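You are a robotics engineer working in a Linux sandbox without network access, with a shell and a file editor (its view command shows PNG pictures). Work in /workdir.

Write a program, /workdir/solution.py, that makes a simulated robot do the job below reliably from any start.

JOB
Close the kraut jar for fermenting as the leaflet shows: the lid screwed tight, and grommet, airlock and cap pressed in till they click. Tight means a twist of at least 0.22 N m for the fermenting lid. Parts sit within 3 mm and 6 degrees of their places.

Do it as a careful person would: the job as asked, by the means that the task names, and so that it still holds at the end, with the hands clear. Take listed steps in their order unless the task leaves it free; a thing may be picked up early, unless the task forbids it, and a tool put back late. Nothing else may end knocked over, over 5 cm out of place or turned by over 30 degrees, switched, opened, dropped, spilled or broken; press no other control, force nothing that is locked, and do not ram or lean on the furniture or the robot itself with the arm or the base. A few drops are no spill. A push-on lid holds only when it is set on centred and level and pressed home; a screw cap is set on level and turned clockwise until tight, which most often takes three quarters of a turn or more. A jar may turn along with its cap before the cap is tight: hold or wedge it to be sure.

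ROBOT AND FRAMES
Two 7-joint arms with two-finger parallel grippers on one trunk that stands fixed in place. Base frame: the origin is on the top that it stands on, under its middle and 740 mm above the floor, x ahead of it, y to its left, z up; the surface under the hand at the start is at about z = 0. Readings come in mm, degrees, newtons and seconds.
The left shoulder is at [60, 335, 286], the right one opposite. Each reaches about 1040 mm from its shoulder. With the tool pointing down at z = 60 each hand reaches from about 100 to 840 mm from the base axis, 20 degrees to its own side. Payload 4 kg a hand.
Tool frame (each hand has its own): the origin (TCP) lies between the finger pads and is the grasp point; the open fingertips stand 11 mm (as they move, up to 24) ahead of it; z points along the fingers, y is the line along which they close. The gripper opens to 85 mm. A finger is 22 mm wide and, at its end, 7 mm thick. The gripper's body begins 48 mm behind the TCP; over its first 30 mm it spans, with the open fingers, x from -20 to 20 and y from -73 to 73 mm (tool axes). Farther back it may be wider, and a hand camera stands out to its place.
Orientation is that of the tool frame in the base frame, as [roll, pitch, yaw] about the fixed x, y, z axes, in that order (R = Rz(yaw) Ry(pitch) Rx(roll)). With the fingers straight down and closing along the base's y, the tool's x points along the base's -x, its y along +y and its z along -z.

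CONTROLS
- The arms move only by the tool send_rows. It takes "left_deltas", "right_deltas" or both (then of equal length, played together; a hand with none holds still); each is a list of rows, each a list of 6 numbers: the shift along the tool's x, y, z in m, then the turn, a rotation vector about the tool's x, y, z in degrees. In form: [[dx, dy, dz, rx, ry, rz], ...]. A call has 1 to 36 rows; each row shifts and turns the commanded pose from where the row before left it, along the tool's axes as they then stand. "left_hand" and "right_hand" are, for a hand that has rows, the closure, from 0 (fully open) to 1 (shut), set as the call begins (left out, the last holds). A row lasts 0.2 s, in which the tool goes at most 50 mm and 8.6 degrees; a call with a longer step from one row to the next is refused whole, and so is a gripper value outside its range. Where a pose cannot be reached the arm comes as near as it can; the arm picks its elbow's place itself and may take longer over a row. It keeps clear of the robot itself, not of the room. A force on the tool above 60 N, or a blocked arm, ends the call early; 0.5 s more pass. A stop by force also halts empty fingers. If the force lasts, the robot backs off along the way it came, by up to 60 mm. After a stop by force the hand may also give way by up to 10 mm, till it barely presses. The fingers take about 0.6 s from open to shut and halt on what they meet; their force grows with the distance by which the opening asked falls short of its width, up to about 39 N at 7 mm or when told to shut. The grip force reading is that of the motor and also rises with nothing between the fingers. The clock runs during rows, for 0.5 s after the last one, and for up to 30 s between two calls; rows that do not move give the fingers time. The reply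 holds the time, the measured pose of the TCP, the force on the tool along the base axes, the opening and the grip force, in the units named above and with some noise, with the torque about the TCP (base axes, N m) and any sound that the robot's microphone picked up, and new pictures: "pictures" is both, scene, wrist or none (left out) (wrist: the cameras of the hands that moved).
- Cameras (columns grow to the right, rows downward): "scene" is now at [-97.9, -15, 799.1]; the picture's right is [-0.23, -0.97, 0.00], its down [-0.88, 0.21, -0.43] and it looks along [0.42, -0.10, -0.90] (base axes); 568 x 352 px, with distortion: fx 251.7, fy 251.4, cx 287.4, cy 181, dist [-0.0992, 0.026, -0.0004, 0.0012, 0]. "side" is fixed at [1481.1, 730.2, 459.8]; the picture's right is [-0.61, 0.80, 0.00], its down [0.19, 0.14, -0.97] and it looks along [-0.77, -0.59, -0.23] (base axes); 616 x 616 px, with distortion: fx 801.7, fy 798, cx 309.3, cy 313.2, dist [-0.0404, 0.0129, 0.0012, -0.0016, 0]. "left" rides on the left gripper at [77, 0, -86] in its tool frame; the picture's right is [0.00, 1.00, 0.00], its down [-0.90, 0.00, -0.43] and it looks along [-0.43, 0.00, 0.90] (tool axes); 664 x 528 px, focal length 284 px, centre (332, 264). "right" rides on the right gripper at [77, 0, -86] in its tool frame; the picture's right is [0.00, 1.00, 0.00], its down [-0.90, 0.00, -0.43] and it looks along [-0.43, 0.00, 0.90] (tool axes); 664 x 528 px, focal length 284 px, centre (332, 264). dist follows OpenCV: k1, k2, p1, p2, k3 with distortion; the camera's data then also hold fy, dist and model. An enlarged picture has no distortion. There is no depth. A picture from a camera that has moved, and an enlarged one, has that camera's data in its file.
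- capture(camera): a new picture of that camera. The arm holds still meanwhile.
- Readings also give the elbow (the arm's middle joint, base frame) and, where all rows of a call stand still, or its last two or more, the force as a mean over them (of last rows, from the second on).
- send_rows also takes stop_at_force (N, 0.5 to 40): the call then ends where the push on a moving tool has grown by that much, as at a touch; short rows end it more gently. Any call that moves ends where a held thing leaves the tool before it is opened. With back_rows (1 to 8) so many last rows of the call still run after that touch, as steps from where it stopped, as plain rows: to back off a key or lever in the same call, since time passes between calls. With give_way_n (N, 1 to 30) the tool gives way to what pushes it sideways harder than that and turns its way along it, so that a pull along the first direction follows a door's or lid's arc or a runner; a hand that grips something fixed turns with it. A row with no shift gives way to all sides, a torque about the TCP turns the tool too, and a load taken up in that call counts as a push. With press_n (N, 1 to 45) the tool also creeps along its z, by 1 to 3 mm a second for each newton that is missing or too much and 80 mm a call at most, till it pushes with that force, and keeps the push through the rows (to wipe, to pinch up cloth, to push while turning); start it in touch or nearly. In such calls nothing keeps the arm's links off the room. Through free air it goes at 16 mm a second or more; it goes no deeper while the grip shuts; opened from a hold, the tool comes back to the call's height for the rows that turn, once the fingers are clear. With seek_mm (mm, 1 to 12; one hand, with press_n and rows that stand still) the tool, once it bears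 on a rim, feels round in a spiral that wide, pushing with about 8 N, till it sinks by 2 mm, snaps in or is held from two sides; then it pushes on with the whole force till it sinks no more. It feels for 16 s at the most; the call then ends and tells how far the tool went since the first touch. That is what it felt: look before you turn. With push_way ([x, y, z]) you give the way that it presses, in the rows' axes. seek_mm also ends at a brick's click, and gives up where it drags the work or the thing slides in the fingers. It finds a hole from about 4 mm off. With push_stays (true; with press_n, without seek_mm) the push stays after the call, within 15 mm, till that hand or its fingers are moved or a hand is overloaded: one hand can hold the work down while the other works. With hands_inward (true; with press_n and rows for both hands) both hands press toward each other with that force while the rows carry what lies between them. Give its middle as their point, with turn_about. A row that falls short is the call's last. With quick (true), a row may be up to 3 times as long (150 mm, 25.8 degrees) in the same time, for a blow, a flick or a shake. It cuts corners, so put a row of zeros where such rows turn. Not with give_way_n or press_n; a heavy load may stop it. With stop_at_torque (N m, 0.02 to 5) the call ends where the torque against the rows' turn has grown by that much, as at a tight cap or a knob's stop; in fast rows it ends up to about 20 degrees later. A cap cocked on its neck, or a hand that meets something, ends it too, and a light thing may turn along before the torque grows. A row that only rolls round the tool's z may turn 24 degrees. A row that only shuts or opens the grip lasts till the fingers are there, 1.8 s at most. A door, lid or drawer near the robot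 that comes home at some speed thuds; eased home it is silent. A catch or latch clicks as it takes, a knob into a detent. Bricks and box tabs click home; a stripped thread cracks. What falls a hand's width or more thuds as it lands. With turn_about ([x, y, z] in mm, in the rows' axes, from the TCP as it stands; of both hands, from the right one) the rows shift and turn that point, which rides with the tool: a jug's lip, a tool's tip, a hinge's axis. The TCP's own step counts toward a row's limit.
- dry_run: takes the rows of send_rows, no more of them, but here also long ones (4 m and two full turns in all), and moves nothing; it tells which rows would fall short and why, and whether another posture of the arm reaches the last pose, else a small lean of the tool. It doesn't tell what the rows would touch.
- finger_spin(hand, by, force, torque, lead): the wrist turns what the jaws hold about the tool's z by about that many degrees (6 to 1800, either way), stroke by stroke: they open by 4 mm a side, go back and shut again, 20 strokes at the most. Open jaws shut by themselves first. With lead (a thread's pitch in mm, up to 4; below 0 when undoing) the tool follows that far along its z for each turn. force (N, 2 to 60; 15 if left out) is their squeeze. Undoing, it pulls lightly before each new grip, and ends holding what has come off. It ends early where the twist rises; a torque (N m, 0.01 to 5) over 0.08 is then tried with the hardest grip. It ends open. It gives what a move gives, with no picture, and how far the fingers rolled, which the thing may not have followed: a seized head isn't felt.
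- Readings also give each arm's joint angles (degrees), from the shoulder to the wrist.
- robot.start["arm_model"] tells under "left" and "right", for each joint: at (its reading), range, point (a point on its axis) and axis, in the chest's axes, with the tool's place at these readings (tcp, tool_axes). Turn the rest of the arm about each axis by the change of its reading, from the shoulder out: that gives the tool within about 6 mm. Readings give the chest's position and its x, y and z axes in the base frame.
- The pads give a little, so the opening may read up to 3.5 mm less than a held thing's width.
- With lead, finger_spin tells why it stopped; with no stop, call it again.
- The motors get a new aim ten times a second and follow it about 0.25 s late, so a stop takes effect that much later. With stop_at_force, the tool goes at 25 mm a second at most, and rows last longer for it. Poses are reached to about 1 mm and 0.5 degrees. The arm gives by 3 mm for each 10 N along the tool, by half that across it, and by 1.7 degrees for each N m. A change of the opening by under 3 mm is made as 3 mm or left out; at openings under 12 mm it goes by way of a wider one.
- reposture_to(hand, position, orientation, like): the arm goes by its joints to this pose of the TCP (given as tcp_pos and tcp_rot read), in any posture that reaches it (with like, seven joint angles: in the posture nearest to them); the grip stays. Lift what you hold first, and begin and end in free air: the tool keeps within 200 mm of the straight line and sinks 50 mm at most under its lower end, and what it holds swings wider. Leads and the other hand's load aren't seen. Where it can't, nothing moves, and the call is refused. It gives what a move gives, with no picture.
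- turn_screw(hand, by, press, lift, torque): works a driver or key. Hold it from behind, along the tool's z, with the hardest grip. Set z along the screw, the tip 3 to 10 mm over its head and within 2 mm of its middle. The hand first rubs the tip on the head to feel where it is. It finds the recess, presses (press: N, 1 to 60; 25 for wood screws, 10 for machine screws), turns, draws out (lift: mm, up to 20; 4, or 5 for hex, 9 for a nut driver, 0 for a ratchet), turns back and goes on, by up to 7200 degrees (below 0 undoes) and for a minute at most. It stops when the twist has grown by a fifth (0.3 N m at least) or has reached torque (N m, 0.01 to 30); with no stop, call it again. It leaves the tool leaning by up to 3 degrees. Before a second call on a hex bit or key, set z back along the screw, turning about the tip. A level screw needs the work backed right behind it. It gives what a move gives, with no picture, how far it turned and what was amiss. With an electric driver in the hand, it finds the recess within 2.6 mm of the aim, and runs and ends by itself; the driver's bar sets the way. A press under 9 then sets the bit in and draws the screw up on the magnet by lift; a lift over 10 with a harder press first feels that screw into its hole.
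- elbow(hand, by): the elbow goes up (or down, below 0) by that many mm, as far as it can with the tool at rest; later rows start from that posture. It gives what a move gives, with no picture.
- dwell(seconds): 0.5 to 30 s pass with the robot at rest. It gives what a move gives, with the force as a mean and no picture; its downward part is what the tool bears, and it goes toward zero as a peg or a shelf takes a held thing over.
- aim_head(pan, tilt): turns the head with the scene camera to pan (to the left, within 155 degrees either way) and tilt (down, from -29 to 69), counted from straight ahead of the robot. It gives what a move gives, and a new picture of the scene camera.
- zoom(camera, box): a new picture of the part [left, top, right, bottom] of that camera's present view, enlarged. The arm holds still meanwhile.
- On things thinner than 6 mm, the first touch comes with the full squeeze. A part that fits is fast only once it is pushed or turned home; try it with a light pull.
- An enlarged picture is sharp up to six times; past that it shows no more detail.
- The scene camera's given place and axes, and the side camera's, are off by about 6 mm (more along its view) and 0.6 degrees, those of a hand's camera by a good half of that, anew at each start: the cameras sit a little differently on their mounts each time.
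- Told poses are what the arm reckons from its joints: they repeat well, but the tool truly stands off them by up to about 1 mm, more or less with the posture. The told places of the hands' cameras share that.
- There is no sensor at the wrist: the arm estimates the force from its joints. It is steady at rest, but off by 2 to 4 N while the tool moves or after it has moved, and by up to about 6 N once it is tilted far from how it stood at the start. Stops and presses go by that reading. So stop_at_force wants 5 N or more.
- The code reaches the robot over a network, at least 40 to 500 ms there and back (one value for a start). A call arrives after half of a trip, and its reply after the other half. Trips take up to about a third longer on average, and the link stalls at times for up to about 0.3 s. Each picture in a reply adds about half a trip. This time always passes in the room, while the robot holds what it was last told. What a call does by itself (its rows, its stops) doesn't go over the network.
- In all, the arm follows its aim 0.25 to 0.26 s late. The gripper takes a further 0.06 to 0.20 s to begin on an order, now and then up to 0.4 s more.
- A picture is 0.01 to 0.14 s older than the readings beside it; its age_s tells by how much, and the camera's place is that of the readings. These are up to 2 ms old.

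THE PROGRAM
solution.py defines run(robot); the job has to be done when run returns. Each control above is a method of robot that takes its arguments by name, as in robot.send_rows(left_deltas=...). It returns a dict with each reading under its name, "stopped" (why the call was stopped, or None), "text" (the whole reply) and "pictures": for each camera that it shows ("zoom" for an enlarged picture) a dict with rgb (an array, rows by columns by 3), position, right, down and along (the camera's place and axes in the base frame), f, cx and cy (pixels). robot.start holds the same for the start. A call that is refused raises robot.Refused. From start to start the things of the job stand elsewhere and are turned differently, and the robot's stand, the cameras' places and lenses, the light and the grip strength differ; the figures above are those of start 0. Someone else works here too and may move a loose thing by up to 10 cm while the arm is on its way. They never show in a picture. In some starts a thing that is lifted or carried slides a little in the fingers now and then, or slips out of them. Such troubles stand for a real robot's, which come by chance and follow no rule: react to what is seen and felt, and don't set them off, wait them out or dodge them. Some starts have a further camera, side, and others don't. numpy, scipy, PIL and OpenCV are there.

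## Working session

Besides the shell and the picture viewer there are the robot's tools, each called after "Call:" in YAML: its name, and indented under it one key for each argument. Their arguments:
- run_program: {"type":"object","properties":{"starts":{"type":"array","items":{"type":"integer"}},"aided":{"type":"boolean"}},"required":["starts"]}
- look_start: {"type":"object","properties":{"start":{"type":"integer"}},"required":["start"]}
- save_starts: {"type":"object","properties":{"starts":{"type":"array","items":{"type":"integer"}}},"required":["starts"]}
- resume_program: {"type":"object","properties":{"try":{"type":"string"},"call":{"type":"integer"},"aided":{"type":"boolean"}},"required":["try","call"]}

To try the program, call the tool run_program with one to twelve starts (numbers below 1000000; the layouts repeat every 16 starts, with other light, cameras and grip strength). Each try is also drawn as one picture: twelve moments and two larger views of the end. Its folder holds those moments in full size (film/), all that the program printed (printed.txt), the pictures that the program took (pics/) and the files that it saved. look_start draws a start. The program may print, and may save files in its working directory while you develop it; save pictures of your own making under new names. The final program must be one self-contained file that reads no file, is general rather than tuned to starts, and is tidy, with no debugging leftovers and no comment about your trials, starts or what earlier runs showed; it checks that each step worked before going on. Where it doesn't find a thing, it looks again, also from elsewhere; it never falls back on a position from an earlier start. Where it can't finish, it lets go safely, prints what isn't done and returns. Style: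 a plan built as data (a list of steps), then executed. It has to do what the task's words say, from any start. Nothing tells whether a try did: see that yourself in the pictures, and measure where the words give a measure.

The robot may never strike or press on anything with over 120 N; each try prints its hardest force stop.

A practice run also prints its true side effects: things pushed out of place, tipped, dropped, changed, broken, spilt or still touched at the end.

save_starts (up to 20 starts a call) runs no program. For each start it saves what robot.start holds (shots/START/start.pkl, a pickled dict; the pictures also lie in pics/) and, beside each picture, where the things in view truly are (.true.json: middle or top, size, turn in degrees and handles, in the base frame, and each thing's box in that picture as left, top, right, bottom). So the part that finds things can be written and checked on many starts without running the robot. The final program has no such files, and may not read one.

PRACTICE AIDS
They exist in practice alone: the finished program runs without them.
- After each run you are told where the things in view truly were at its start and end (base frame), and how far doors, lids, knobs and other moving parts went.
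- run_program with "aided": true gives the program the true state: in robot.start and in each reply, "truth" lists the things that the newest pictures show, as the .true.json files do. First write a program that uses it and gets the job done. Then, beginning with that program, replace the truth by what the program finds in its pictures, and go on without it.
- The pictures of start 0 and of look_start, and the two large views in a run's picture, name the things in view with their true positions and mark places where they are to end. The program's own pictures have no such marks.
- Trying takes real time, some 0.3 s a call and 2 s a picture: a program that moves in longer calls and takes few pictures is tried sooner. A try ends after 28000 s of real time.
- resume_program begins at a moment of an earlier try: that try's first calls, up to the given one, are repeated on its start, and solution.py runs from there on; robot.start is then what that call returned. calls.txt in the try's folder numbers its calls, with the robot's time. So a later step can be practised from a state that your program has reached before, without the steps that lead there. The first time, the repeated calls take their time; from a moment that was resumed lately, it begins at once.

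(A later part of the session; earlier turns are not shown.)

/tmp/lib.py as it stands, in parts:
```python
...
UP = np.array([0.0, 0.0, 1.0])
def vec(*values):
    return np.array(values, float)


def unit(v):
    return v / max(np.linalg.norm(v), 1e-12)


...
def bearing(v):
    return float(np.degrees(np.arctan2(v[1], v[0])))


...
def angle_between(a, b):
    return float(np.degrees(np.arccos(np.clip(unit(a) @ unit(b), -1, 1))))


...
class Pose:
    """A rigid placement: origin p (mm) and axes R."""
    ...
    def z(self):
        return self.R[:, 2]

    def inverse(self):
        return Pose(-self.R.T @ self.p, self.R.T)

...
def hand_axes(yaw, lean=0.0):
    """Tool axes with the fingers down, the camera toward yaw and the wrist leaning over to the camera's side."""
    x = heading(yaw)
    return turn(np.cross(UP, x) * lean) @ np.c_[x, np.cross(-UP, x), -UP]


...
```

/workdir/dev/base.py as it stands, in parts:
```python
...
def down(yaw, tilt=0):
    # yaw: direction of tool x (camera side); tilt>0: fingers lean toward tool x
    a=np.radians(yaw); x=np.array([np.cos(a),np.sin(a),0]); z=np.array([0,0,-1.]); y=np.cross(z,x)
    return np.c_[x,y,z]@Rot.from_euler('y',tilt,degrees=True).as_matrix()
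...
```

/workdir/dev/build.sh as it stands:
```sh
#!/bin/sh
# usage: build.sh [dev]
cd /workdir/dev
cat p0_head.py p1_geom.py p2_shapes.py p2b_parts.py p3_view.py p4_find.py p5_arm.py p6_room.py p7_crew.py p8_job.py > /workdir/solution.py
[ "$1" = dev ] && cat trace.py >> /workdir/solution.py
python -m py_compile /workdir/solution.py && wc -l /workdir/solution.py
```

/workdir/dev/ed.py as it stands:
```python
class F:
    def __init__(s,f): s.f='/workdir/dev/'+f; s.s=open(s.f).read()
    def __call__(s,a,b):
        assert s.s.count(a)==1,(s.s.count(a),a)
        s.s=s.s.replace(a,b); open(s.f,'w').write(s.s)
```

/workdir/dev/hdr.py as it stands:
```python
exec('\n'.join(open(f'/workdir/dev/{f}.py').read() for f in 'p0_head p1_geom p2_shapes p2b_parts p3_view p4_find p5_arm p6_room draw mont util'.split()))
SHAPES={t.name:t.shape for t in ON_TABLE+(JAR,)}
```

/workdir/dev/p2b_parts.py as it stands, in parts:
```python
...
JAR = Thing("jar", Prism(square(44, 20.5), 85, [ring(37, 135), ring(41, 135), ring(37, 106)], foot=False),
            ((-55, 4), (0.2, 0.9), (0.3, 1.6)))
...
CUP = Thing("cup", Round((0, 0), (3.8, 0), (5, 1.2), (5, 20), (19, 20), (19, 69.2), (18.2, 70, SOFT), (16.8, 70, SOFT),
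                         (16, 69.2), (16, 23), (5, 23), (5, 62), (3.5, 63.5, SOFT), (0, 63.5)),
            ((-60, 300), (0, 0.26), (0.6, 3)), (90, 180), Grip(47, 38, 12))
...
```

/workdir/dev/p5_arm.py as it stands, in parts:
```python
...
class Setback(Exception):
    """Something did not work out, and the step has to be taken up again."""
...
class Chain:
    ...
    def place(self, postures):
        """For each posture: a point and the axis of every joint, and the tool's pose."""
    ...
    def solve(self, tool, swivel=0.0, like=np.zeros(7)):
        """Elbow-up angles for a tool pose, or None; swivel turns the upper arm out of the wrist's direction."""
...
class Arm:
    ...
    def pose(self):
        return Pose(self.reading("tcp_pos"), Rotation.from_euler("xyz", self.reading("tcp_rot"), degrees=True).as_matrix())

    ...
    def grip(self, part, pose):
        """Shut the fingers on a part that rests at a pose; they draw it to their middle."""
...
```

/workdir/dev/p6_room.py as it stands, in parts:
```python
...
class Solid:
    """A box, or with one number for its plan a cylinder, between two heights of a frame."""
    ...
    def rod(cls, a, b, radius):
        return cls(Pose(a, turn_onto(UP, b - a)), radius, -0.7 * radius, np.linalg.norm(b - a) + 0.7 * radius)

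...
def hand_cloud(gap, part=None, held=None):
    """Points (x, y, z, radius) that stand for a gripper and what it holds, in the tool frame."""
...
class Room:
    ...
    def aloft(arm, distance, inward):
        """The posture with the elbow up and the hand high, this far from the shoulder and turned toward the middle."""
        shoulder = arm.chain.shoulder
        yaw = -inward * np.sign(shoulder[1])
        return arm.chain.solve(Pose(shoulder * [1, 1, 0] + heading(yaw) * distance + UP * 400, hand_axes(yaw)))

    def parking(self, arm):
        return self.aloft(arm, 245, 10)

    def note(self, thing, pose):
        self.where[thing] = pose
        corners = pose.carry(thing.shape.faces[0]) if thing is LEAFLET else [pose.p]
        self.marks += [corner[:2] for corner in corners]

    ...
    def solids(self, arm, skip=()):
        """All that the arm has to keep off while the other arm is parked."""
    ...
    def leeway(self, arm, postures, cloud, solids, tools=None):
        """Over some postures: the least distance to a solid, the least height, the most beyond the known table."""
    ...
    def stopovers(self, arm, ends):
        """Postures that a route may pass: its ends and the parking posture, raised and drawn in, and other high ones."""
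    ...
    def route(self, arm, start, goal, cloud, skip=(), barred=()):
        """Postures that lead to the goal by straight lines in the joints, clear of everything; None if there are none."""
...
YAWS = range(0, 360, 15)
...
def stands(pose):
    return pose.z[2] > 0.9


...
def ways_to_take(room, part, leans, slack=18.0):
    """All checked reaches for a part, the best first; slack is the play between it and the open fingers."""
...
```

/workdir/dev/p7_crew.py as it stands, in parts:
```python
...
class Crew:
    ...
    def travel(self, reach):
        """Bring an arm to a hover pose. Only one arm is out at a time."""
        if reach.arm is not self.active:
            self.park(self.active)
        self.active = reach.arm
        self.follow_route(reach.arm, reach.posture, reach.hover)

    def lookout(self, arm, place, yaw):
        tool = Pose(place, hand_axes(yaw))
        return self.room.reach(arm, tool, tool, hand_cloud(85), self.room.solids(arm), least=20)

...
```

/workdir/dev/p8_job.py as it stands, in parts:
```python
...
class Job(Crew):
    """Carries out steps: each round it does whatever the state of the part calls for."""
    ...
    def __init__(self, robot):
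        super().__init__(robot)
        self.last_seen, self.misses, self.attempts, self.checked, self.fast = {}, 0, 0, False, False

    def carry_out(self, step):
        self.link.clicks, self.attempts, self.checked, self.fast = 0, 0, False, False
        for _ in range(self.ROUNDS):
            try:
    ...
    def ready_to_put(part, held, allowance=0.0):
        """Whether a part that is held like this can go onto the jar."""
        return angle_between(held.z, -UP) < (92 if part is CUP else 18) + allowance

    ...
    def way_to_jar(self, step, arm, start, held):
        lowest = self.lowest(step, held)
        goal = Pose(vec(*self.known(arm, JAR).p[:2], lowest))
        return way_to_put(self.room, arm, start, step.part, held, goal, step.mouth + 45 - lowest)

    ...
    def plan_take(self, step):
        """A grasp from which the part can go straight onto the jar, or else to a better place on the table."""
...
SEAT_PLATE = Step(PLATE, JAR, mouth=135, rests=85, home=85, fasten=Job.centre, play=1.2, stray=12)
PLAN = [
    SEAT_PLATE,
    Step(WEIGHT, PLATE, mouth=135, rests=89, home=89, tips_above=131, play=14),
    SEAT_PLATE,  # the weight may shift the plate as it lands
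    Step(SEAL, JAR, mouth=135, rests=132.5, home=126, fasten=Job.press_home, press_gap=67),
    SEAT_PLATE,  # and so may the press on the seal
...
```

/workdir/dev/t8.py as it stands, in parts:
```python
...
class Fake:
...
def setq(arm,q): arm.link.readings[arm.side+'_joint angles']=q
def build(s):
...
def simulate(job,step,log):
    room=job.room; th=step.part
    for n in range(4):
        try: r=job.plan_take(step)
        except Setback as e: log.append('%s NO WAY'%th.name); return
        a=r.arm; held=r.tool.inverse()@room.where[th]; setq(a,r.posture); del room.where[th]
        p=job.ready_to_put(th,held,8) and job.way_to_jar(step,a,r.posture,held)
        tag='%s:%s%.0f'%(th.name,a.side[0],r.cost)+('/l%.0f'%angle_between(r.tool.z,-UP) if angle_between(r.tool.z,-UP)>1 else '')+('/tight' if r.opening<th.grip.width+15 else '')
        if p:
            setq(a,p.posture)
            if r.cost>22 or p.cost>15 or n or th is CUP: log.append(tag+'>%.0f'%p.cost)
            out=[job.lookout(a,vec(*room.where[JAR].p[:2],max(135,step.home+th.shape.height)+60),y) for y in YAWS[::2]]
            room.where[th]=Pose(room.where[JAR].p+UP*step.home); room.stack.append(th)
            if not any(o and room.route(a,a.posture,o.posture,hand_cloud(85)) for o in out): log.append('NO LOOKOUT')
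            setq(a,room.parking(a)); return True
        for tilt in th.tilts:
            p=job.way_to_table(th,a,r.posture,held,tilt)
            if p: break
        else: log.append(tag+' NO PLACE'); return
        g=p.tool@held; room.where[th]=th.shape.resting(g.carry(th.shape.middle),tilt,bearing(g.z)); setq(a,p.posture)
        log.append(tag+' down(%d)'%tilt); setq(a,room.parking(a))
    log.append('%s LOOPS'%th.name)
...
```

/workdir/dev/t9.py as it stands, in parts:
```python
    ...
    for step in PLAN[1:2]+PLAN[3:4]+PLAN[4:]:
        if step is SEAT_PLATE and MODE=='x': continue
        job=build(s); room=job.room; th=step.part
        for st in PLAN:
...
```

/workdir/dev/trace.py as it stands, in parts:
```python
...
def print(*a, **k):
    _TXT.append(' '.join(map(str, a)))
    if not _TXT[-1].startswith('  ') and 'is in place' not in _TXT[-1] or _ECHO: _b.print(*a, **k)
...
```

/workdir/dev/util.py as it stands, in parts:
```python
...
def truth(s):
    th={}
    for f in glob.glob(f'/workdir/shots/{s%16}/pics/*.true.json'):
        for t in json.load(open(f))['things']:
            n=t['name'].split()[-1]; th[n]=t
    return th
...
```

```bash
cd /workdir; sed -n 13,52p runs/035_start108/trace.txt | cut -c1-170 | grep -v "in hand plate\|inspect"
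```

```text
  #43 t142 plan plate left cost 4 lean 0 open 30 [18. 32.  0. 99. -0. 49. 12.]
  #47 t186 measure left plate 0.90 [495.4 185.9   0. ] tilt 0.0 change [ 0.6 -0.6  0. ]
plate: the fingers shut to 0 mm and not on the plate
  #52 t197 plan plate left cost 2 lean 0 open 30 [18. 32.  0. 99. -0. 49. 12.]
  #55 t201 measure left plate 0.00 [495.4 185.9   0. ] tilt 0.0 change [0. 0. 0.]
plate: it is no longer where it was
  #68 t241 make sure plate [573.8 170.8  20. ] [574.2 170.    0. ] tilt 0.0
  #68 t241 plan plate left cost 3 lean 0 open 30 [17. 40.  0. 82. -0. 58. 58.]
  #71 t248 measure left plate 0.85 [574.3 169.7   0. ] tilt 0.0 change [ 0.3 -0.   0. ]
  #74 t256 grip plate 11.5 51.1 [574.6 169.8  43. ] [ 0.2  0.  43. ]
     #83 send_rows [437.7, -10.9, 128.1] F [1.2, 1.1, 2.5] gap 11.5   stopped in row 30 (left hand): the force on the tool changed by as much as was asked; the 
the plate is in place
  #90 t289 plan weight left cost 13 lean 0 open 60 [27. 65. -0. 30. -0. 84. 33.]
  #93 t296 measure left weight 0.81 [678.7  11.6   0. ] tilt 0.0 change [ 0.5 -0.7  0. ]
  #96 t305 grip weight 42.0 50.3 [678.9  11.6  37.1] [-0.  -0.1 37.1]
     #97 send_rows [679.4, 11.1, 123.6] F [0.1, 0.3, -0.2] gap 13.7   stopped in row 3 (left hand): the held thing left the tool; the commanded pose is now the 
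weight: the weight left the fingers
  #110 t342 make sure weight [679.   3.  13.] [679.6   2.2   0. ] tilt 0.0
  #110 t342 plan weight left cost 13 lean 0 open 60 [28. 67. -0. 26. -0. 87. 32.]
  #113 t347 measure left weight 0.85 [679.8   1.9   0. ] tilt 0.0 change [0.3 0.  0. ]
  #116 t356 grip weight 41.6 51.0 [679.7   1.9  36.8] [ 0.1  0.1 36.8]
  #120 t362 in hand weight 0.99 slid [-0.3  0.2  4.7] tipped [ 0.2 -0.   0. ] gap 41.2
  #122 t365 measure left plate 0.91 [438.9 -10.   83.9] tilt 0.1 change [ 0.4  0.4 -0.1]
  #125 t369 in hand weight 0.98 slid [-0.2  0.1 -0.7] tipped [-0.1  0.1 -0. ] gap 41.2
the weight is in place
the plate is in place
  #139 t398 plan seal right cost 2 lean 0 open 29 [ 20.  30.  -0. 106.  -0.  44.  -5.]
  #143 t408 measure right seal 0.89 [ 454.1 -146.3    0. ] tilt 0.0 change [-0.8 -0.1  0. ]
  #146 t416 grip seal 10.7 50.9 [ 463.1 -181.    28.2] [  0.5 -35.6  28.3]
  #150 t422 in hand seal 0.87 slid [-0.3  0.3 -1. ] tipped [-0.2 -0.2 -0.1] gap 10.7
  #153 t426 in hand seal 0.87 slid [ 0.3 -0.7  0.2] tipped [-0.1  0.1  0.1] gap 10.7
     #155 send_rows [456.5, -41.2, 161.0] F [-1.8, 0.8, 0.4] gap 10.7   stopped in row 6 (right hand): the force on the tool changed by as much as was asked; the 
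     #166 send_rows [439.3, -9.8, 158.1] F [-1.1, 0.1, 2.9] gap 67.2   stopped in row 9 (right hand): the force on the tool changed by as much as was asked; the 
     #167 send_rows press 9 [439.4, -10.0, 156.7] F [-0.5, 0.9, 8.4] gap 67.6   
```

```bash
cd /workdir/dev; cat > /tmp/dbg.py <<'EOF'
import sys
src=open('/workdir/dev/t8.py').read().split("if __name__")[0]; exec(src)
np.set_printoptions(precision=0,suppress=True,linewidth=200)
job=Job(Fake(4)); room=job.room
for a in job.arms: setq(a,room.parking(a)); room.marks.append(a.chain.place([room.aloft(a,470,20)])[2][0].p[:2])
room.note(JAR,Pose((445,-77,0))); a=job.arms[1]
r=job.lookout(a,vec(445,-77,380),bearing(vec(445,-77,0)-a.chain.shoulder)+45); S=room.solids(a); c=hand_cloud(85)
print(r.posture,np.array(room.leeway(a,[r.posture],c,S)),np.array(room.leeway(a,[a.posture],c,S)))
for n in room.stopovers(a,[a.posture,r.posture]): print(n,np.array(room.leeway(a,np.linspace(a.posture,n,20),c,S)),np.array(room.leeway(a,np.linspace(n,r.posture,20),c,S)))
for q in np.linspace(a.posture,r.posture,6):
    print(q,[round(room.leeway(a,[q],c,[s])[0]) for s in S])
EOF
python /tmp/dbg.py | awk 'NR<=3||NR>28||NR%3==0'
```

```text
[ 47.  37.   0.  41.  -0. 102. -45.] [ 40. 369.  46.] [ 30. 389. 127.]
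[10. -9.  0. 98. -0. 92. -0.] [ 30. 389. 127.] [ 12. 369. 127.]
[ 10.  -8.  -0.  86.  -0. 102.  -0.] [-24. 389. 127.] [-28. 369. 120.]
[10.  1.  0. 89. -0. 91. -0.] [ 30. 389. 133.] [ 25. 369. 133.]
[25. 27.  0. 54. -0. 99. -0.] [ 16. 389. 127.] [ 37. 369. 111.]
[ 25.   1.   0.  89.  -0.  91. -45.] [ 29. 389. 127.] [ 25. 369.  63.]
[ 10.  -8.  -0.  86.  -0. 102.  -0.] [-24. 389. 127.] [-28. 369. 120.]
[10.  1.  0. 89. -0. 91. -0.] [ 30. 389. 133.] [ 25. 369. 133.]
[25. 27.  0. 54. -0. 99. -0.] [ 16. 389. 127.] [ 37. 369. 111.]
[ 25.   9.   0.  75.  -0.  96. -18.] [40, 40, 40, 40, 12, 40, 40, 40, 40, 40, 40, 40, 40, 40, 40, 40, 40]
[ 47.  37.   0.  41.  -0. 102. -45.] [40, 40, 40, 40, 40, 40, 40, 40, 40, 40, 40, 40, 40, 40, 40, 40, 40]
```

```bash
cd /workdir/dev; python - <<'EOF'
from ed import F
r=F('p6_room.py')
r('''        # Walls and shelves may stand anywhere above the elbows and outside the shoulders.
        self.bounds = [Solid(Pose(), (2000, 2000), 800, 1500)]
        self.bounds += [Solid(Pose((0, y + 305 * np.sign(y), 0)), (420, 200), 0, 1500) for _, y in self.marks]
''','''        # Walls may stand close outside the shoulders, and shelves hang above the elbows.
        self.bounds = [Solid(Pose((0, y + out * np.sign(y), 0)), (length, 200), low, 1500)
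                       for _, y in self.marks for out, length, low in ((305, 420, 0), (125, 2000, 800))]
''')
r('''    depth = grip.bite if stands(pose) else point[2] - 3.5
    for yaw in YAWS if stands(pose) else bearing(pose.z) + vec(0, 180):
''','''    depth = grip.bite if stands(pose) else point[2] - (3.5 if lies(pose) else 1.5)
    for yaw in bearing(pose.z) + vec(0, 180) if lies(pose) else YAWS:
''')
r('''    return pose.z[2] > 0.9
''','''    return pose.z[2] > 0.9


def lies(pose):
    return abs(pose.z[2]) <= 0.9
''')
r("if slack < 10 and not stands(pose) else","if slack < 10 and lies(pose) else")
r=F('p8_job.py')
r('''        options = [(slight, 18, None), (steep, 18, part.tilts[0]), (slight, 8, None), (steep, 8, part.tilts[0]), (steep, 12, 90)]
        for leans, slack, tilt in options:
''','''        options = [(slight, 18, None), (steep, 18, part.tilts[0]), (slight, 8, None), (steep, 8, part.tilts[0])]
        for leans, slack, tilt in options + [(steep, 12, 90)] * (90 in part.tilts):
''')
r('''                reaches = [(reach, held) for reach, held in reaches if abs(angle_between(held.z, -UP) - tilt) < 62]
''','''                leans = {id(reach): abs(angle_between(held.z, -UP) - tilt) for reach, held in reaches}
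                reaches = sorted(((reach, held) for reach, held in reaches if leans[id(reach)] < 62),
                                 key=lambda way: way[0].cost + leans[id(way[0])])
''')
EOF
grep -n "def plan_take" -A24 p8_job.py
```

```text
108:    def plan_take(self, step):
109-        """A grasp from which the part can go straight onto the jar, or else to a better place on the table."""
110-        part, room = step.part, self.room
111-        pose = room.where[part]
112-        slight, steep = ((0, 20, -20, 40, -40) if part is CUP else (0, 15, -15)), (0, 15, -15, 30, -30, 45, -45, 58, -58)
113-        options = [(slight, 18, None), (steep, 18, part.tilts[0]), (slight, 8, None), (steep, 8, part.tilts[0])]
114-        for leans, slack, tilt in options + [(steep, 12, 90)] * (90 in part.tilts):
115-            reaches = [(reach, reach.tool.inverse() @ pose) for reach in ways_to_take(room, part, leans, slack)]
116-            if tilt is None:
117-                reaches = [(reach, held) for reach, held in reaches if self.ready_to_put(part, held)]
118-            else:
119-                leans = {id(reach): abs(angle_between(held.z, -UP) - tilt) for reach, held in reaches}
120-                reaches = sorted(((reach, held) for reach, held in reaches if leans[id(reach)] < 62),
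121-                                 key=lambda way: way[0].cost + leans[id(way[0])])
122-            for reach, held in reaches[:6]:
123-                arm, start = reach.arm, reach.posture
124-                if room.route(arm, arm.posture, start, hand_cloud(reach.opening)) and (
125-                        self.way_to_jar(step, arm, start, held) if tilt is None
126-                        else self.way_to_table(part, arm, start, held, tilt)):
127-                    return reach
128-        self.last_seen[part] = room.where.pop(part).p
129-        raise Setback(f"there is no way to take the {part.name}")
130-
131-    def take(self, step):
132-        part, room = step.part, self.room
```

```bash
cd /workdir/dev; python - <<'EOF'
from ed import F
r=F('p8_job.py')
a=r.s.index("            reaches = [(reach, reach.tool.inverse() @ pose)"); b=r.s.index("                arm, start = reach.arm, reach.posture")
r(r.s[a:b],'''            ways = []
            for reach in ways_to_take(room, part, leans, slack):
                held = reach.tool.inverse() @ pose
                askew = 0 if tilt is None else abs(angle_between(held.z, -UP) - tilt)
                if self.ready_to_put(part, held) if tilt is None else askew < 62:
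                    ways.append((reach.cost + askew, reach, held))
            for _, reach, held in sorted(ways, key=lambda way: way[0])[:8]:
''')
r('''        self.last_seen[part] = room.where.pop(part).p
        raise Setback(f"there is no way to take the {part.name}")
''','''        self.last_seen[part], self.dead_ends = room.where.pop(part).p, self.dead_ends + 1
        raise (Setback if self.dead_ends < 3 else Stuck)(f"there is no way to take the {part.name}")
''')
r('''        self.last_seen, self.misses, self.attempts, self.checked, self.fast = {}, 0, 0, False, False

    def carry_out(self, step):
        self.link.clicks, self.attempts, self.checked, self.fast = 0, 0, False, False
''','''        self.last_seen, self.misses, self.dead_ends, self.attempts, self.checked, self.fast = {}, 0, 0, 0, False, False

    def carry_out(self, step):
        self.link.clicks, self.dead_ends, self.attempts, self.checked, self.fast = 0, 0, 0, False, False
''')
r=F('t9.py')
r("        if step is SEAT_PLATE and MODE=='x': continue\n","        if MODE=='toppled' and 90 not in step.part.tilts: continue\n")
r=F('t8.py')
r("for n in range(4):","for n in range(5):")
EOF
export OMP_NUM_THREADS=1; (python t9.py 1 survey 1 2 4 > /tmp/a.txt 2>&1 & python t9.py 2 survey 8 14 15 > /tmp/b.txt 2>&1; wait); cat /tmp/a.txt /tmp/b.txt | tr -d "',[]" | tr '\n' ';'; echo; time (python t9.py 1 toppled 0 1 2 3 4 5  > /tmp/a.txt 2>&1 & python t9.py 2 toppled 8 9 10 11 12 13 > /tmp/b.txt 2>&1; wait); cat /tmp/a.txt /tmp/b.txt | cut -c1-220
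```

```text
1 4433 4433 4433 4433;2 4013 4323 4323 4123;4 4433 4433 4433 4433;8 4333 4433 4433 4333;14 4433 4333 4433 4433;15 4433 4333 4433 4433;
0 grommet tilt 90 [  68. -108.   14.] jar [388. -60.] 9s grommet:l25/tight down(90) grommet:l5/tight down(90) grommet:l5/tight down(90) grommet:l5/tight down(90) grommet:l5/tight down(90) grommet LOOPS
1 bell tilt 90 [ 389. -150.   11.] jar [388. -60.] 1s bell NO WAY
2 bell tilt 180 [376.  20.  16.] jar [ 404. -107.] 49s bell:r14/l45/tight down(90) bell:l4/tight down(90) bell:l4/tight down(90) bell:l4/tight down(90) bell:l4/tight down(90) bell LOOPS
3 weight tilt 90 [ 192. -227.   21.] jar [334. -37.] 19s weight:l31/l15/tight down(90) weight:r6/tight down(90) weight:l23/l30 down(0) weight:r2>1
4 grommet tilt 90 [295. -58.  14.] jar [438. -60.] 1s grommet NO WAY
5 grommet tilt 180 [ 238. -201.   10.] jar [438. -10.] 24s grommet:r48/l45/tight down(90) grommet:r6/tight down(90) grommet:r6/tight down(90) grommet:r6/tight down(90) grommet:r6/tight down(90) grommet LOOPS
8 bell tilt 90 [ 446. -142.   11.] jar [388. -60.] 1s bell NO WAY
9 bell tilt 180 [ 161. -168.   16.] jar [438. -10.] 45s bell:r14/l45/tight down(90) bell:r4/tight down(90) bell:r3/tight down(90) bell:r3/tight down(90) bell:r3/tight down(90) bell LOOPS
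10 grommet tilt 180 [316.  55.  10.] jar [438. -10.] 33s grommet:r27/l45/tight down(90) grommet:r4/tight down(90) grommet:r3/tight down(90) grommet:r3/tight down(90) grommet:r3/tight down(90) grommet LOOPS
11 grommet tilt 180 [338. 198.  10.] jar [438. -10.] 24s grommet:l16/l58/tight down(90) grommet:l3/tight down(90) grommet:l3/tight down(90) grommet:l3/tight down(90) grommet:l3/tight down(90) grommet LOOPS
real	6m32.872s
user	12m23.533s
sys	0m0.712s
```

```bash
cd /workdir/dev; python - <<'EOF'
from ed import F
r=F('p6_room.py')
r('''            reach.cost += 0.02 * np.abs(reach.posture - start).sum()
''','''            outward = placed.z @ unit((placed.p - arm.chain.shoulder) * [1, 1, 0])
            reach.cost += 0.02 * np.abs(reach.posture - start).sum() + 30 * outward
''')
r('''    """The best reach with a clear route that brings a held part down to a goal, which may turn about the upright."""
''','''    """The best reach with a clear route that brings a held part down to a goal, which may turn about the upright.
    A lying part is best left with its top toward the arm."""
''')
EOF
cat > /tmp/dbg.py <<'EOF'
import sys
src=open('/workdir/dev/t8.py').read().split("if __name__")[0]; exec(src)
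np.set_printoptions(precision=0,suppress=True,linewidth=200)
job=Job(Fake(2)); room=job.room; T=truth(2); print(T['leaflet']['centre'],T['leaflet']['yaw'])
for a in job.arms: setq(a,room.parking(a)); room.marks.append(a.chain.place([room.aloft(a,470,20)])[2][0].p[:2])
J=vec(404,-107,0); room.note(JAR,Pose(J)); a=job.arms[1]; c=hand_cloud(85); S=room.solids(a)
for h,ex in ((380,(-135,-45,45,135)),(220,(135,15,-105))):
  for e in ex:
    tool=Pose(J+UP*h,hand_axes(bearing(J-a.chain.shoulder)+e)); q=a.chain.solve(tool)
    print(h,e,q,q is not None and [round(room.leeway(a,[q],c,[s])[0]) for s in S],job.lookout(a,tool.p,bearing(J-a.chain.shoulder)+e) is not None)
print([ (s.frame.p,s.half) for s in S[-5:]])
EOF
python /tmp/dbg.py
```

```text
[447.0, 310.0, 133.0] -44.0
380 -135 [ 52.  36.  -0.  42.   0. 102. 135.] [40, 40, 40, 40, 40, 40, 40, 40, 40, 40, 40, 40, 40, 40, 40, 40, 17, 40] False
380 -45 [ 52.  36.  -0.  42.   0. 102.  45.] [40, 40, 40, 40, 40, 40, 40, 40, 40, 40, 40, 40, 40, 40, 40, 37, -3, 40] False
380 45 [ 52.  36.  -0.  42.  -0. 102. -45.] [40, 40, 40, 40, 40, 40, 40, 40, 40, 40, 40, 40, 40, 40, 40, 40, 17, 40] False
380 135 [  52.   36.   -0.   42.   -0.  102. -135.] [40, 40, 40, 40, 40, 40, 40, 40, 40, 40, 40, 40, 40, 40, 40, 40, 30, 40] True
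220 135 [  52.   37.   -0.   69.   -0.   73. -135.] [40, 40, 40, 40, 40, 40, 40, 40, 40, 40, 40, 40, 40, 40, 40, 40, 34, 40] True
220 15 [ 52.  37.  -0.  69.  -0.  73. -15.] [40, 40, 40, 40, 40, 40, 40, 40, 40, 40, 40, 40, 40, 40, 40, 40, 40, 40] True
220 -105 [ 52.  37.  -0.  69.   0.  73. 105.] [40, 40, 40, 40, 40, 40, 40, 40, 40, 40, 40, 40, 40, 40, 40, 40, 0, 40] False
[(array([  27., -341.,  494.]), array([ 70., 259.])), (array([ 147., -317.,  705.]), array([ 70., 206.])), (array([ 301., -286.,  605.]), array([ 70., 154.])), (array([ 301., -286.,  470.]), array([110., 100.])), (array([ 60., 330., 143.]), array([ 52., 143.]))]
```

```bash
cd /workdir/dev; python - <<'EOF'
from ed import F
r=F('p6_room.py')
r('''                solids += [Solid.rod(a, b, 70) for a, b in zip(joints, joints[1:])] + [Solid(tool, 110, -170, 30)]
''','''                solids += [Solid.rod(a, b, 70) for a, b in zip(joints, joints[1:])]
                solids += [Solid(tool @ Pose((22, 0, 0)), (82, 50), -170, -75), Solid(tool, (40, 80), -110, 30)]
''')
r=F('p7_crew.py')
r('''            reach = self.lookout(arm, jar + UP * height, bearing(jar - arm.chain.shoulder) + extra)
            if reach is not None and self.room.route(arm, arm.posture, reach.posture, hand_cloud(85)):
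                self.travel(reach)
                yield
''','''            for change in (0, 25, -25):
                reach = self.lookout(arm, jar + UP * height, bearing(jar - arm.chain.shoulder) + extra + change)
                if reach is not None and self.room.route(arm, arm.posture, reach.posture, hand_cloud(85)):
                    self.travel(reach)
                    yield
                    break
''')
EOF
export OMP_NUM_THREADS=1; (python t9.py 1 survey 1 2 3 > /tmp/a.txt 2>&1 & python t9.py 2 survey 8 14 15 > /tmp/b.txt 2>&1; wait); cat /tmp/a.txt /tmp/b.txt | tr -d "',[]" | tr '\n' ';'; echo; (python t8.py 0 1 2 3 4 5 6 7 > /tmp/a.txt 2>&1 & python t8.py 8 9 10 11 12 13 14 15 > /tmp/b.txt 2>&1; wait); cat /tmp/a.txt /tmp/b.txt; ./build.sh dev
```

```text
1 4433 4433 4433 4433;2 4133 4333 4433 4333;3 4433 4433 4433 4433;8 4433 4433 4433 4433;14 4433 4433 4433 4433;15 4433 4433 4433 4433;
0 17s cup:l2>26 bell:l26/l15>4
1 9s cup:r42/l22/tight>21 bell:r30/l15>3
2 11s cup:r19>25 bell:r30/l15>3
3 39s cup:r5>28 NO LOOKOUT bell:r26/l15>4
4 10s cup:r23>26
5 14s grommet:l25>2 cup:l9/l20>26
6 7s lid:r26/l15>3 cup:r35/l40>26
7 8s cup:l16>20 bell:r24/l15>4
8 8s cup:l2>21 cap:l22/l15>4
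9 11s lid:r32/l30 down(0) lid:l9>2 grommet:r29/l15>2 cup:r14>23
10 9s cup:l8>21
11 10s cup:l10>22
12 13s cup:l3>23
13 9s weight:l22/l15>3 cup:r22>21
14 20s grommet:r74/l30 down(0) grommet:l7>2 cup:r3>23 cap:l28/l15>4
15 11s grommet:r23/l15>3 cup:r3>24 bell:r36/l15>3
1923 /workdir/solution.py
```

```bash
cd /workdir/dev; cat > /tmp/dbg.py <<'EOF'
import sys
src=open('/workdir/dev/t8.py').read().split("if __name__")[0]; exec(src)
np.set_printoptions(precision=0,suppress=True,linewidth=200)
for s in map(int,sys.argv[1:]):
    job=build(s); room=job.room
    for st in PLAN:
        if st.part is CUP: break
        if st.part not in room.stack: room.where[st.part]=Pose(room.where[JAR].p+UP*st.home); room.stack.append(st.part)
    r=job.plan_take(st); a=r.arm; held=r.tool.inverse()@room.where[CUP]; del room.where[CUP]
    p=job.way_to_jar(st,a,r.posture,held); setq(a,p.posture)
    print('park w/o cup',room.route(a,p.posture,room.parking(a),hand_cloud(48)))
    room.where[CUP]=Pose(room.where[JAR].p+UP*st.home); room.stack.append(CUP)
    print(s,a.side,'jar',room.where[JAR].p,'q',p.posture,'hover',p.hover.p,'x',p.hover.R[:,0]*10,'z',p.hover.z*10)
    out=[job.lookout(a,vec(*room.where[JAR].p[:2],280),y) for y in YAWS[::2]]
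    print(' lookouts',[o.posture for o in out if o][:2],'leeway',np.array(room.leeway(a,[p.posture],hand_cloud(85),room.solids(a))))
    for g in (48,85): print(' to park',g,room.route(a,p.posture,room.parking(a),hand_cloud(g)))
    print(' from park',[room.route(a,room.parking(a),o.posture,hand_cloud(85)) is not None for o in out if o])
EOF
python /tmp/dbg.py 3
```

```text
park w/o cup [array([10., -9., -0., 98.,  0., 92.,  0.])]
3 right jar [334. -37.   0.] q [  91.   51.   -0.  107. -118. -101.   20.] hover [324. -32. 262.] x [ 0. -0. 10.] z [ 9. -5. -0.]
 lookouts [array([ 47.,  14.,  -0.,  95.,  -0.,  71., -47.]), array([ 47.,  14.,  -0.,  95.,  -0.,  71., -17.])] leeway [ 25. 202.  29.]
 to park 48 [array([  91.,   33.,   -0.,  103., -112., -110.,   40.]), array([10., -9., -0., 98.,  0., 92.,  0.])]
 to park 85 [array([  91.,   33.,   -0.,  103., -112., -110.,   40.]), array([10., -9., -0., 98.,  0., 92.,  0.])]
 from park [True, True, True, True, True, True, True, True, True, True, True, True]
```

```bash
cd /workdir/dev; python - <<'EOF'
from ed import F
r=F('p6_room.py')
r('''        """Postures that a route may pass: its ends and the parking posture, raised and drawn in, and other high ones."""
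        chain, found = arm.chain, [self.parking(arm)]
        for posture, tool in zip(ends + found, chain.place(ends + found)[2]):
''','''        """Postures that a route may pass: its ends raised and drawn in, and high ones with the fingers down."""
        chain, found = arm.chain, []
        for posture, tool in zip(ends, chain.place(ends)[2]):
''')
r("        ends = [start, goal]\n","        ends = [start, goal, self.parking(arm)]\n")
r("for end in (0, 1) if end in (a, b)]]","for end in range(3) if end in (a, b)]]")
EOF
export OMP_NUM_THREADS=1; (python t8.py 0 1 2 3 4 5 6 7 > /tmp/a.txt 2>&1 & python t8.py 8 9 10 11 12 13 14 15 > /tmp/b.txt 2>&1;  python t9.py 1 survey 2 2 >> /tmp/b.txt; wait); grep -h "NO\|LOOP\|Error\|4[0-9]33" /tmp/a.txt /tmp/b.txt; ./build.sh dev
```

```text
2 ['4433', '4433', '4333', '4333']
2 ['4133', '4333', '4433', '4333']
1923 /workdir/solution.py
```

Call:
run_program:
  starts: [100,105,110,96,97,98,99,102]

```text
start 100: the program ran to its end; ended at 941 s after 377 calls; force stops 0; side effects: none; picture: runs/036_start100/film.png
truly, at the start (base frame, mm): stemmed press plate middle [537.0, 110.0, 20.0], turned -8.0 degrees; stoneware weight middle [622.0, 31.0, 13.0], turned 27.0 degrees; lip seal middle [630.0, -179.0, 6.0], turned -48.0 degrees; airlock bell middle [426.0, 138.0, 16.0], turned 64.0 degrees; fermenting lid middle [802.0, -106.0, 19.0], turned 118.0 degrees; rubber grommet middle [320.0, -18.0, 10.0], turned 119.0 degrees; airlock cup middle [384.0, -180.0, 19.0], turned -20.0 degrees; airlock cap middle [151.0, -4.0, 7.0], turned 41.0 degrees; square kraut jar middle [438.0, -60.0, 68.0], turned 180.0 degrees; airlock block middle [278.0, -110.0, 12.0], turned 180.0 degrees; fermenting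 jar leaflet middle [660.0, -374.0, 133.0], turned -179.0 degrees
truly, at the end (base frame, mm): stemmed press plate middle [438.0, -60.0, 105.0], turned -21.0 degrees; stoneware weight middle [438.0, -59.0, 102.0], turned 13.0 degrees; lip seal middle [438.0, -60.0, 132.0], turned -17.0 degrees; airlock bell middle [438.0, -61.0, 201.0], turned 51.0 degrees; fermenting lid middle [438.0, -60.0, 141.0], turned -52.0 degrees; rubber grommet middle [438.0, -60.0, 160.0], turned 103.0 degrees; airlock cup middle [438.0, -60.0, 185.0], turned 157.0 degrees; airlock cap middle [438.0, -60.0, 217.0], turned -3.0 degrees; airlock block middle [278.0, -110.0, 12.0], turned 180.0 degrees; square kraut jar middle [438.0, -60.0, 68.0], turned -179.0 degrees
the jar is closed
calls 378 robot t 941.1 cpu 76 heard [(246, 'snap'), (297, 'snap'), (368, 'snap')]

start 105: the program ran to its end; ended at 806 s after 386 calls; force stops 0; side effects: none; picture: runs/036_start105/film.png
truly, at the start (base frame, mm): stemmed press plate middle [632.0, 79.0, 20.0], turned 158.0 degrees; stoneware weight middle [712.0, -92.0, 13.0], turned -164.0 degrees; lip seal middle [604.0, -54.0, 6.0], turned -88.0 degrees; airlock bell middle [238.0, -182.0, 16.0], turned 145.0 degrees; fermenting lid middle [840.0, -4.0, 19.0], turned -99.0 degrees; rubber grommet middle [519.0, -78.0, 10.0], turned 151.0 degrees; airlock cup middle [221.0, 39.0, 19.0], turned 109.0 degrees; airlock cap middle [219.0, -250.0, 7.0], turned -19.0 degrees; square kraut jar middle [438.0, -10.0, 68.0], turned 180.0 degrees; fermenting jar leaflet middle [636.0, -306.0, 133.0], turned 175.0 degrees; airlock block middle [278.0, -60.0, 12.0], turned 180.0 degrees
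truly, at the end (base frame, mm): stemmed press plate middle [438.0, -10.0, 105.0], turned 143.0 degrees; stoneware weight middle [439.0, -11.0, 102.0], turned -134.0 degrees; lip seal middle [438.0, -10.0, 132.0], turned -76.0 degrees; airlock bell middle [437.0, -10.0, 201.0], turned 172.0 degrees; fermenting lid middle [438.0, -10.0, 141.0], turned 90.0 degrees; rubber grommet middle [438.0, -10.0, 160.0], turned 166.0 degrees; airlock cup middle [438.0, -10.0, 185.0], turned 165.0 degrees; airlock cap middle [438.0, -10.0, 217.0], turned 12.0 degrees
the jar is closed
calls 387 robot t 805.5 cpu 71 heard [(262, 'snap'), (309, 'snap'), (377, 'snap')]

start 110: the program ran to its end; ended at 742 s after 340 calls; force stops 0; side effects: none; picture: runs/036_start110/film.png
truly, at the start (base frame, mm): stemmed press plate middle [620.0, -36.0, 20.0], turned 2.0 degrees; stoneware weight middle [304.0, 61.0, 13.0], turned 65.0 degrees; lip seal middle [565.0, 182.0, 6.0], turned 5.0 degrees; airlock bell middle [198.0, -37.0, 16.0], turned 165.0 degrees; fermenting lid middle [787.0, -192.0, 19.0], turned 149.0 degrees; rubber grommet middle [367.0, -142.0, 10.0], turned -101.0 degrees; airlock cup middle [458.0, 74.0, 19.0], turned 142.0 degrees; airlock cap middle [91.0, -73.0, 7.0], turned 170.0 degrees; square kraut jar middle [388.0, -60.0, 68.0], turned 180.0 degrees; fermenting jar leaflet middle [550.0, -376.0, 133.0], turned -180.0 degrees; airlock block middle [228.0, -110.0, 12.0], turned 180.0 degrees
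truly, at the end (base frame, mm): stemmed press plate middle [388.0, -61.0, 105.0], turned 16.0 degrees; stoneware weight middle [388.0, -62.0, 102.0], turned 31.0 degrees; lip seal middle [389.0, -60.0, 132.0], turned -26.0 degrees; airlock bell middle [388.0, -61.0, 201.0], turned -164.0 degrees; fermenting lid middle [388.0, -60.0, 141.0], turned -9.0 degrees; rubber grommet middle [388.0, -60.0, 160.0], turned -75.0 degrees; airlock cup middle [388.0, -60.0, 185.0], turned 154.0 degrees; airlock cap middle [388.0, -60.0, 217.0], turned -117.0 degrees; fermenting jar leaflet middle [550.0, -376.0, 133.0], turned -180.0 degrees; square kraut jar middle [388.0, -60.0, 68.0], turned 180.0 degrees; airlock block middle [228.0, -110.0, 12.0], turned 180.0 degrees
the jar is closed
calls 341 robot t 741.8 cpu 78 heard [(210, 'snap'), (263, 'snap'), (331, 'snap')]

start 96: the program ran to its end; ended at 764 s after 369 calls; force stops 0; side effects: none; picture: runs/036_start96/film.png
truly, at the start (base frame, mm): stemmed press plate middle [653.0, 164.0, 20.0], turned -170.0 degrees; stoneware weight middle [666.0, -51.0, 13.0], turned -132.0 degrees; lip seal middle [470.0, -209.0, 6.0], turned 5.0 degrees; airlock bell middle [284.0, -23.0, 16.0], turned -47.0 degrees; fermenting lid middle [547.0, -61.0, 19.0], turned 113.0 degrees; rubber grommet middle [29.0, -151.0, 10.0], turned -166.0 degrees; airlock cup middle [479.0, 106.0, 19.0], turned 65.0 degrees; airlock cap middle [180.0, 49.0, 7.0], turned -87.0 degrees; fermenting jar leaflet middle [576.0, -380.0, 133.0], turned 177.0 degrees; square kraut jar middle [388.0, -60.0, 68.0], turned 180.0 degrees; airlock block middle [228.0, -110.0, 12.0], turned 180.0 degrees
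truly, at the end (base frame, mm): stemmed press plate middle [388.0, -60.0, 105.0], turned -172.0 degrees; stoneware weight middle [389.0, -60.0, 102.0], turned -125.0 degrees; lip seal middle [389.0, -60.0, 132.0], turned -23.0 degrees; airlock bell middle [387.0, -60.0, 201.0], turned -18.0 degrees; fermenting lid middle [388.0, -60.0, 141.0], turned -59.0 degrees; rubber grommet middle [388.0, -60.0, 160.0], turned -101.0 degrees; airlock cup middle [388.0, -60.0, 185.0], turned -173.0 degrees; airlock cap middle [388.0, -60.0, 217.0], turned -117.0 degrees; square kraut jar middle [388.0, -60.0, 68.0], turned -180.0 degrees; fermenting jar leaflet middle [576.0, -380.0, 133.0], turned 177.0 degrees; airlock block middle [228.0, -110.0, 12.0], turned 180.0 degrees
the jar is closed
calls 370 robot t 763.6 cpu 81 heard [(242, 'snap'), (293, 'snap'), (360, 'snap')]

start 97: the program ran to its end; ended at 714 s after 331 calls; force stops 0; side effects: none; picture: runs/036_start97/film.png
truly, at the start (base frame, mm): stemmed press plate middle [340.0, 56.0, 20.0], turned -13.0 degrees; stoneware weight middle [661.0, -137.0, 13.0], turned -99.0 degrees; lip seal middle [500.0, -100.0, 6.0], turned -97.0 degrees; airlock bell middle [422.0, -159.0, 16.0], turned -86.0 degrees; fermenting lid middle [543.0, 99.0, 19.0], turned -13.0 degrees; rubber grommet middle [190.0, -6.0, 10.0], turned -88.0 degrees; airlock cup middle [256.0, -43.0, 19.0], turned -64.0 degrees; airlock cap middle [110.0, 119.0, 7.0], turned -154.0 degrees; fermenting jar leaflet middle [646.0, -382.0, 133.0], turned -179.0 degrees; square kraut jar middle [388.0, -60.0, 68.0], turned 180.0 degrees; airlock block middle [228.0, -110.0, 12.0], turned 180.0 degrees
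truly, at the end (base frame, mm): stemmed press plate middle [388.0, -61.0, 105.0], turned -43.0 degrees; stoneware weight middle [388.0, -60.0, 102.0], turned -68.0 degrees; lip seal middle [388.0, -60.0, 132.0], turned -96.0 degrees; airlock bell middle [388.0, -61.0, 201.0], turned -59.0 degrees; fermenting lid middle [388.0, -60.0, 141.0], turned 144.0 degrees; rubber grommet middle [388.0, -60.0, 160.0], turned -73.0 degrees; airlock cup middle [388.0, -60.0, 185.0], turned 137.0 degrees; airlock cap middle [388.0, -60.0, 217.0], turned 161.0 degrees; square kraut jar middle [388.0, -60.0, 68.0], turned 179.0 degrees; airlock block middle [228.0, -110.0, 12.0], turned 180.0 degrees
the jar is closed
calls 332 robot t 714.3 cpu 69 heard [(211, 'snap'), (255, 'snap'), (322, 'snap')]

start 98: the program ran to its end; ended at 1045 s after 483 calls; force stops 0; side effects: none; picture: runs/036_start98/film.png
truly, at the start (base frame, mm): stemmed press plate middle [156.0, -2.0, 20.0], turned -41.0 degrees; stoneware weight middle [255.0, -212.0, 13.0], turned -164.0 degrees; lip seal middle [392.0, 104.0, 6.0], turned 79.0 degrees; airlock bell middle [363.0, -13.0, 16.0], turned 103.0 degrees; fermenting lid middle [167.0, 173.0, 19.0], turned -111.0 degrees; rubber grommet middle [614.0, -91.0, 10.0], turned 88.0 degrees; airlock cup middle [662.0, -370.0, 19.0], turned 147.0 degrees; airlock cap middle [516.0, -11.0, 7.0], turned -49.0 degrees; square kraut jar middle [404.0, -107.0, 68.0], turned -45.0 degrees; airlock block middle [553.0, -185.0, 12.0], turned -45.0 degrees; fermenting jar leaflet middle [447.0, 310.0, 133.0], turned -44.0 degrees
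truly, at the end (base frame, mm): stemmed press plate middle [404.0, -106.0, 105.0], turned -85.0 degrees; stoneware weight middle [404.0, -106.0, 102.0], turned -151.0 degrees; lip seal middle [404.0, -108.0, 132.0], turned 84.0 degrees; airlock bell middle [363.0, -13.0, 16.0], turned 103.0 degrees; fermenting lid middle [404.0, -108.0, 141.0], turned 34.0 degrees; rubber grommet middle [226.0, 2.0, 10.0], turned 161.0 degrees; airlock cup middle [662.0, -370.0, 19.0], turned 147.0 degrees; airlock cap middle [516.0, -11.0, 7.0], turned -49.0 degrees; fermenting jar leaflet middle [447.0, 310.0, 133.0], turned -44.0 degrees; square kraut jar middle [404.0, -108.0, 68.0], turned -45.0 degrees
grommet: the grommet left the fingers
not done: grommet, cup, bell, cap
calls 484 robot t 1044.7 cpu 156 heard [(230, 'thud')]

start 99: the program ran to its end; ended at 658 s after 288 calls; force stops 0; side effects: none; picture: runs/036_start99/film.png
truly, at the start (base frame, mm): stemmed press plate middle [224.0, 75.0, 20.0], turned -64.0 degrees; stoneware weight middle [133.0, -157.0, 13.0], turned -95.0 degrees; lip seal middle [411.0, 117.0, 6.0], turned -28.0 degrees; airlock bell middle [239.0, -255.0, 16.0], turned -85.0 degrees; fermenting lid middle [192.0, 248.0, 19.0], turned -20.0 degrees; rubber grommet middle [239.0, -115.0, 10.0], turned -17.0 degrees; airlock cup middle [492.0, -292.0, 19.0], turned 146.0 degrees; airlock cap middle [687.0, -162.0, 7.0], turned -137.0 degrees; fermenting jar leaflet middle [432.0, 339.0, 133.0], turned -46.0 degrees; square kraut jar middle [334.0, -37.0, 68.0], turned -45.0 degrees; airlock block middle [482.0, -115.0, 12.0], turned -45.0 degrees
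truly, at the end (base frame, mm): stemmed press plate middle [333.0, -37.0, 105.0], turned -94.0 degrees; stoneware weight middle [334.0, -38.0, 102.0], turned -81.0 degrees; lip seal middle [334.0, -38.0, 132.0], turned -89.0 degrees; airlock bell middle [239.0, -255.0, 16.0], turned -85.0 degrees; fermenting lid middle [334.0, -37.0, 141.0], turned 122.0 degrees; rubber grommet middle [334.0, -37.0, 160.0], turned 15.0 degrees; airlock cup middle [334.0, -37.0, 185.0], turned -67.0 degrees; airlock cap middle [687.0, -162.0, 7.0], turned -137.0 degrees; fermenting jar leaflet middle [432.0, 339.0, 133.0], turned -46.0 degrees; square kraut jar middle [334.0, -37.0, 68.0], turned -44.0 degrees
bell: the left arm has no clear way
bell: the left arm has no clear way
bell: the left arm has no clear way
bell: the left arm has no clear way
bell: the left arm has no clear way
bell: the left arm has no clear way
bell: the left arm has no clear way
bell: the left arm has no clear way
bell: the left arm has no clear way
bell: the left arm has no clear way
bell: the left arm has no clear way
bell: the left arm has no clear way
bell: the left arm has no clear way
bell: the left arm has no clear way
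bell: the left arm has no clear way
bell: the left arm has no clear way
bell: the left arm has no clear way
bell: the left arm has no clear way
bell: the left arm has no clear way
bell: the left arm has no clear way
bell: the left arm has no clear way
bell: the left arm has no clear way
bell: the left arm has no clear way
bell: the left arm has no clear way
bell: the left arm has no clear way
bell: the left arm has no clear way
bell: the left arm has no clear way
bell: the left arm has no clear way
bell: the left arm has no clear way
bell: the left arm has no clear way
not done: bell, cap
calls 289 robot t 658.2 cpu 222 heard [(228, 'snap'), (279, 'snap')]

start 102: the program ran to its end; ended at 720 s after 351 calls; force stops 0; side effects: none; picture: runs/036_start102/film.png
truly, at the start (base frame, mm): stemmed press plate middle [438.0, -156.0, 20.0], turned -120.0 degrees; stoneware weight middle [564.0, 8.0, 13.0], turned 100.0 degrees; lip seal middle [428.0, 220.0, 6.0], turned -47.0 degrees; airlock bell middle [119.0, 7.0, 16.0], turned 105.0 degrees; fermenting lid middle [799.0, -47.0, 19.0], turned 119.0 degrees; rubber grommet middle [128.0, 123.0, 10.0], turned 111.0 degrees; airlock cup middle [203.0, -110.0, 19.0], turned -168.0 degrees; airlock cap middle [199.0, 14.0, 7.0], turned 103.0 degrees; square kraut jar middle [438.0, -10.0, 68.0], turned 180.0 degrees; fermenting jar leaflet middle [731.0, -267.0, 133.0], turned 170.0 degrees; airlock block middle [278.0, -60.0, 12.0], turned 180.0 degrees
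truly, at the end (base frame, mm): stemmed press plate middle [438.0, -11.0, 105.0], turned -121.0 degrees; stoneware weight middle [439.0, -12.0, 102.0], turned 87.0 degrees; lip seal middle [438.0, -11.0, 132.0], turned -75.0 degrees; airlock bell middle [440.0, -11.0, 201.0], turned 74.0 degrees; fermenting lid middle [438.0, -10.0, 141.0], turned -61.0 degrees; rubber grommet middle [438.0, -10.0, 160.0], turned 67.0 degrees; airlock cup middle [438.0, -10.0, 185.0], turned 147.0 degrees; airlock cap middle [438.0, -10.0, 217.0], turned 43.0 degrees; airlock block middle [278.0, -60.0, 12.0], turned 180.0 degrees
lid: the lid left the fingers
the jar is closed
calls 352 robot t 720.1 cpu 72 heard [(149, 'thud'), (230, 'snap'), (274, 'snap'), (342, 'snap')]
```

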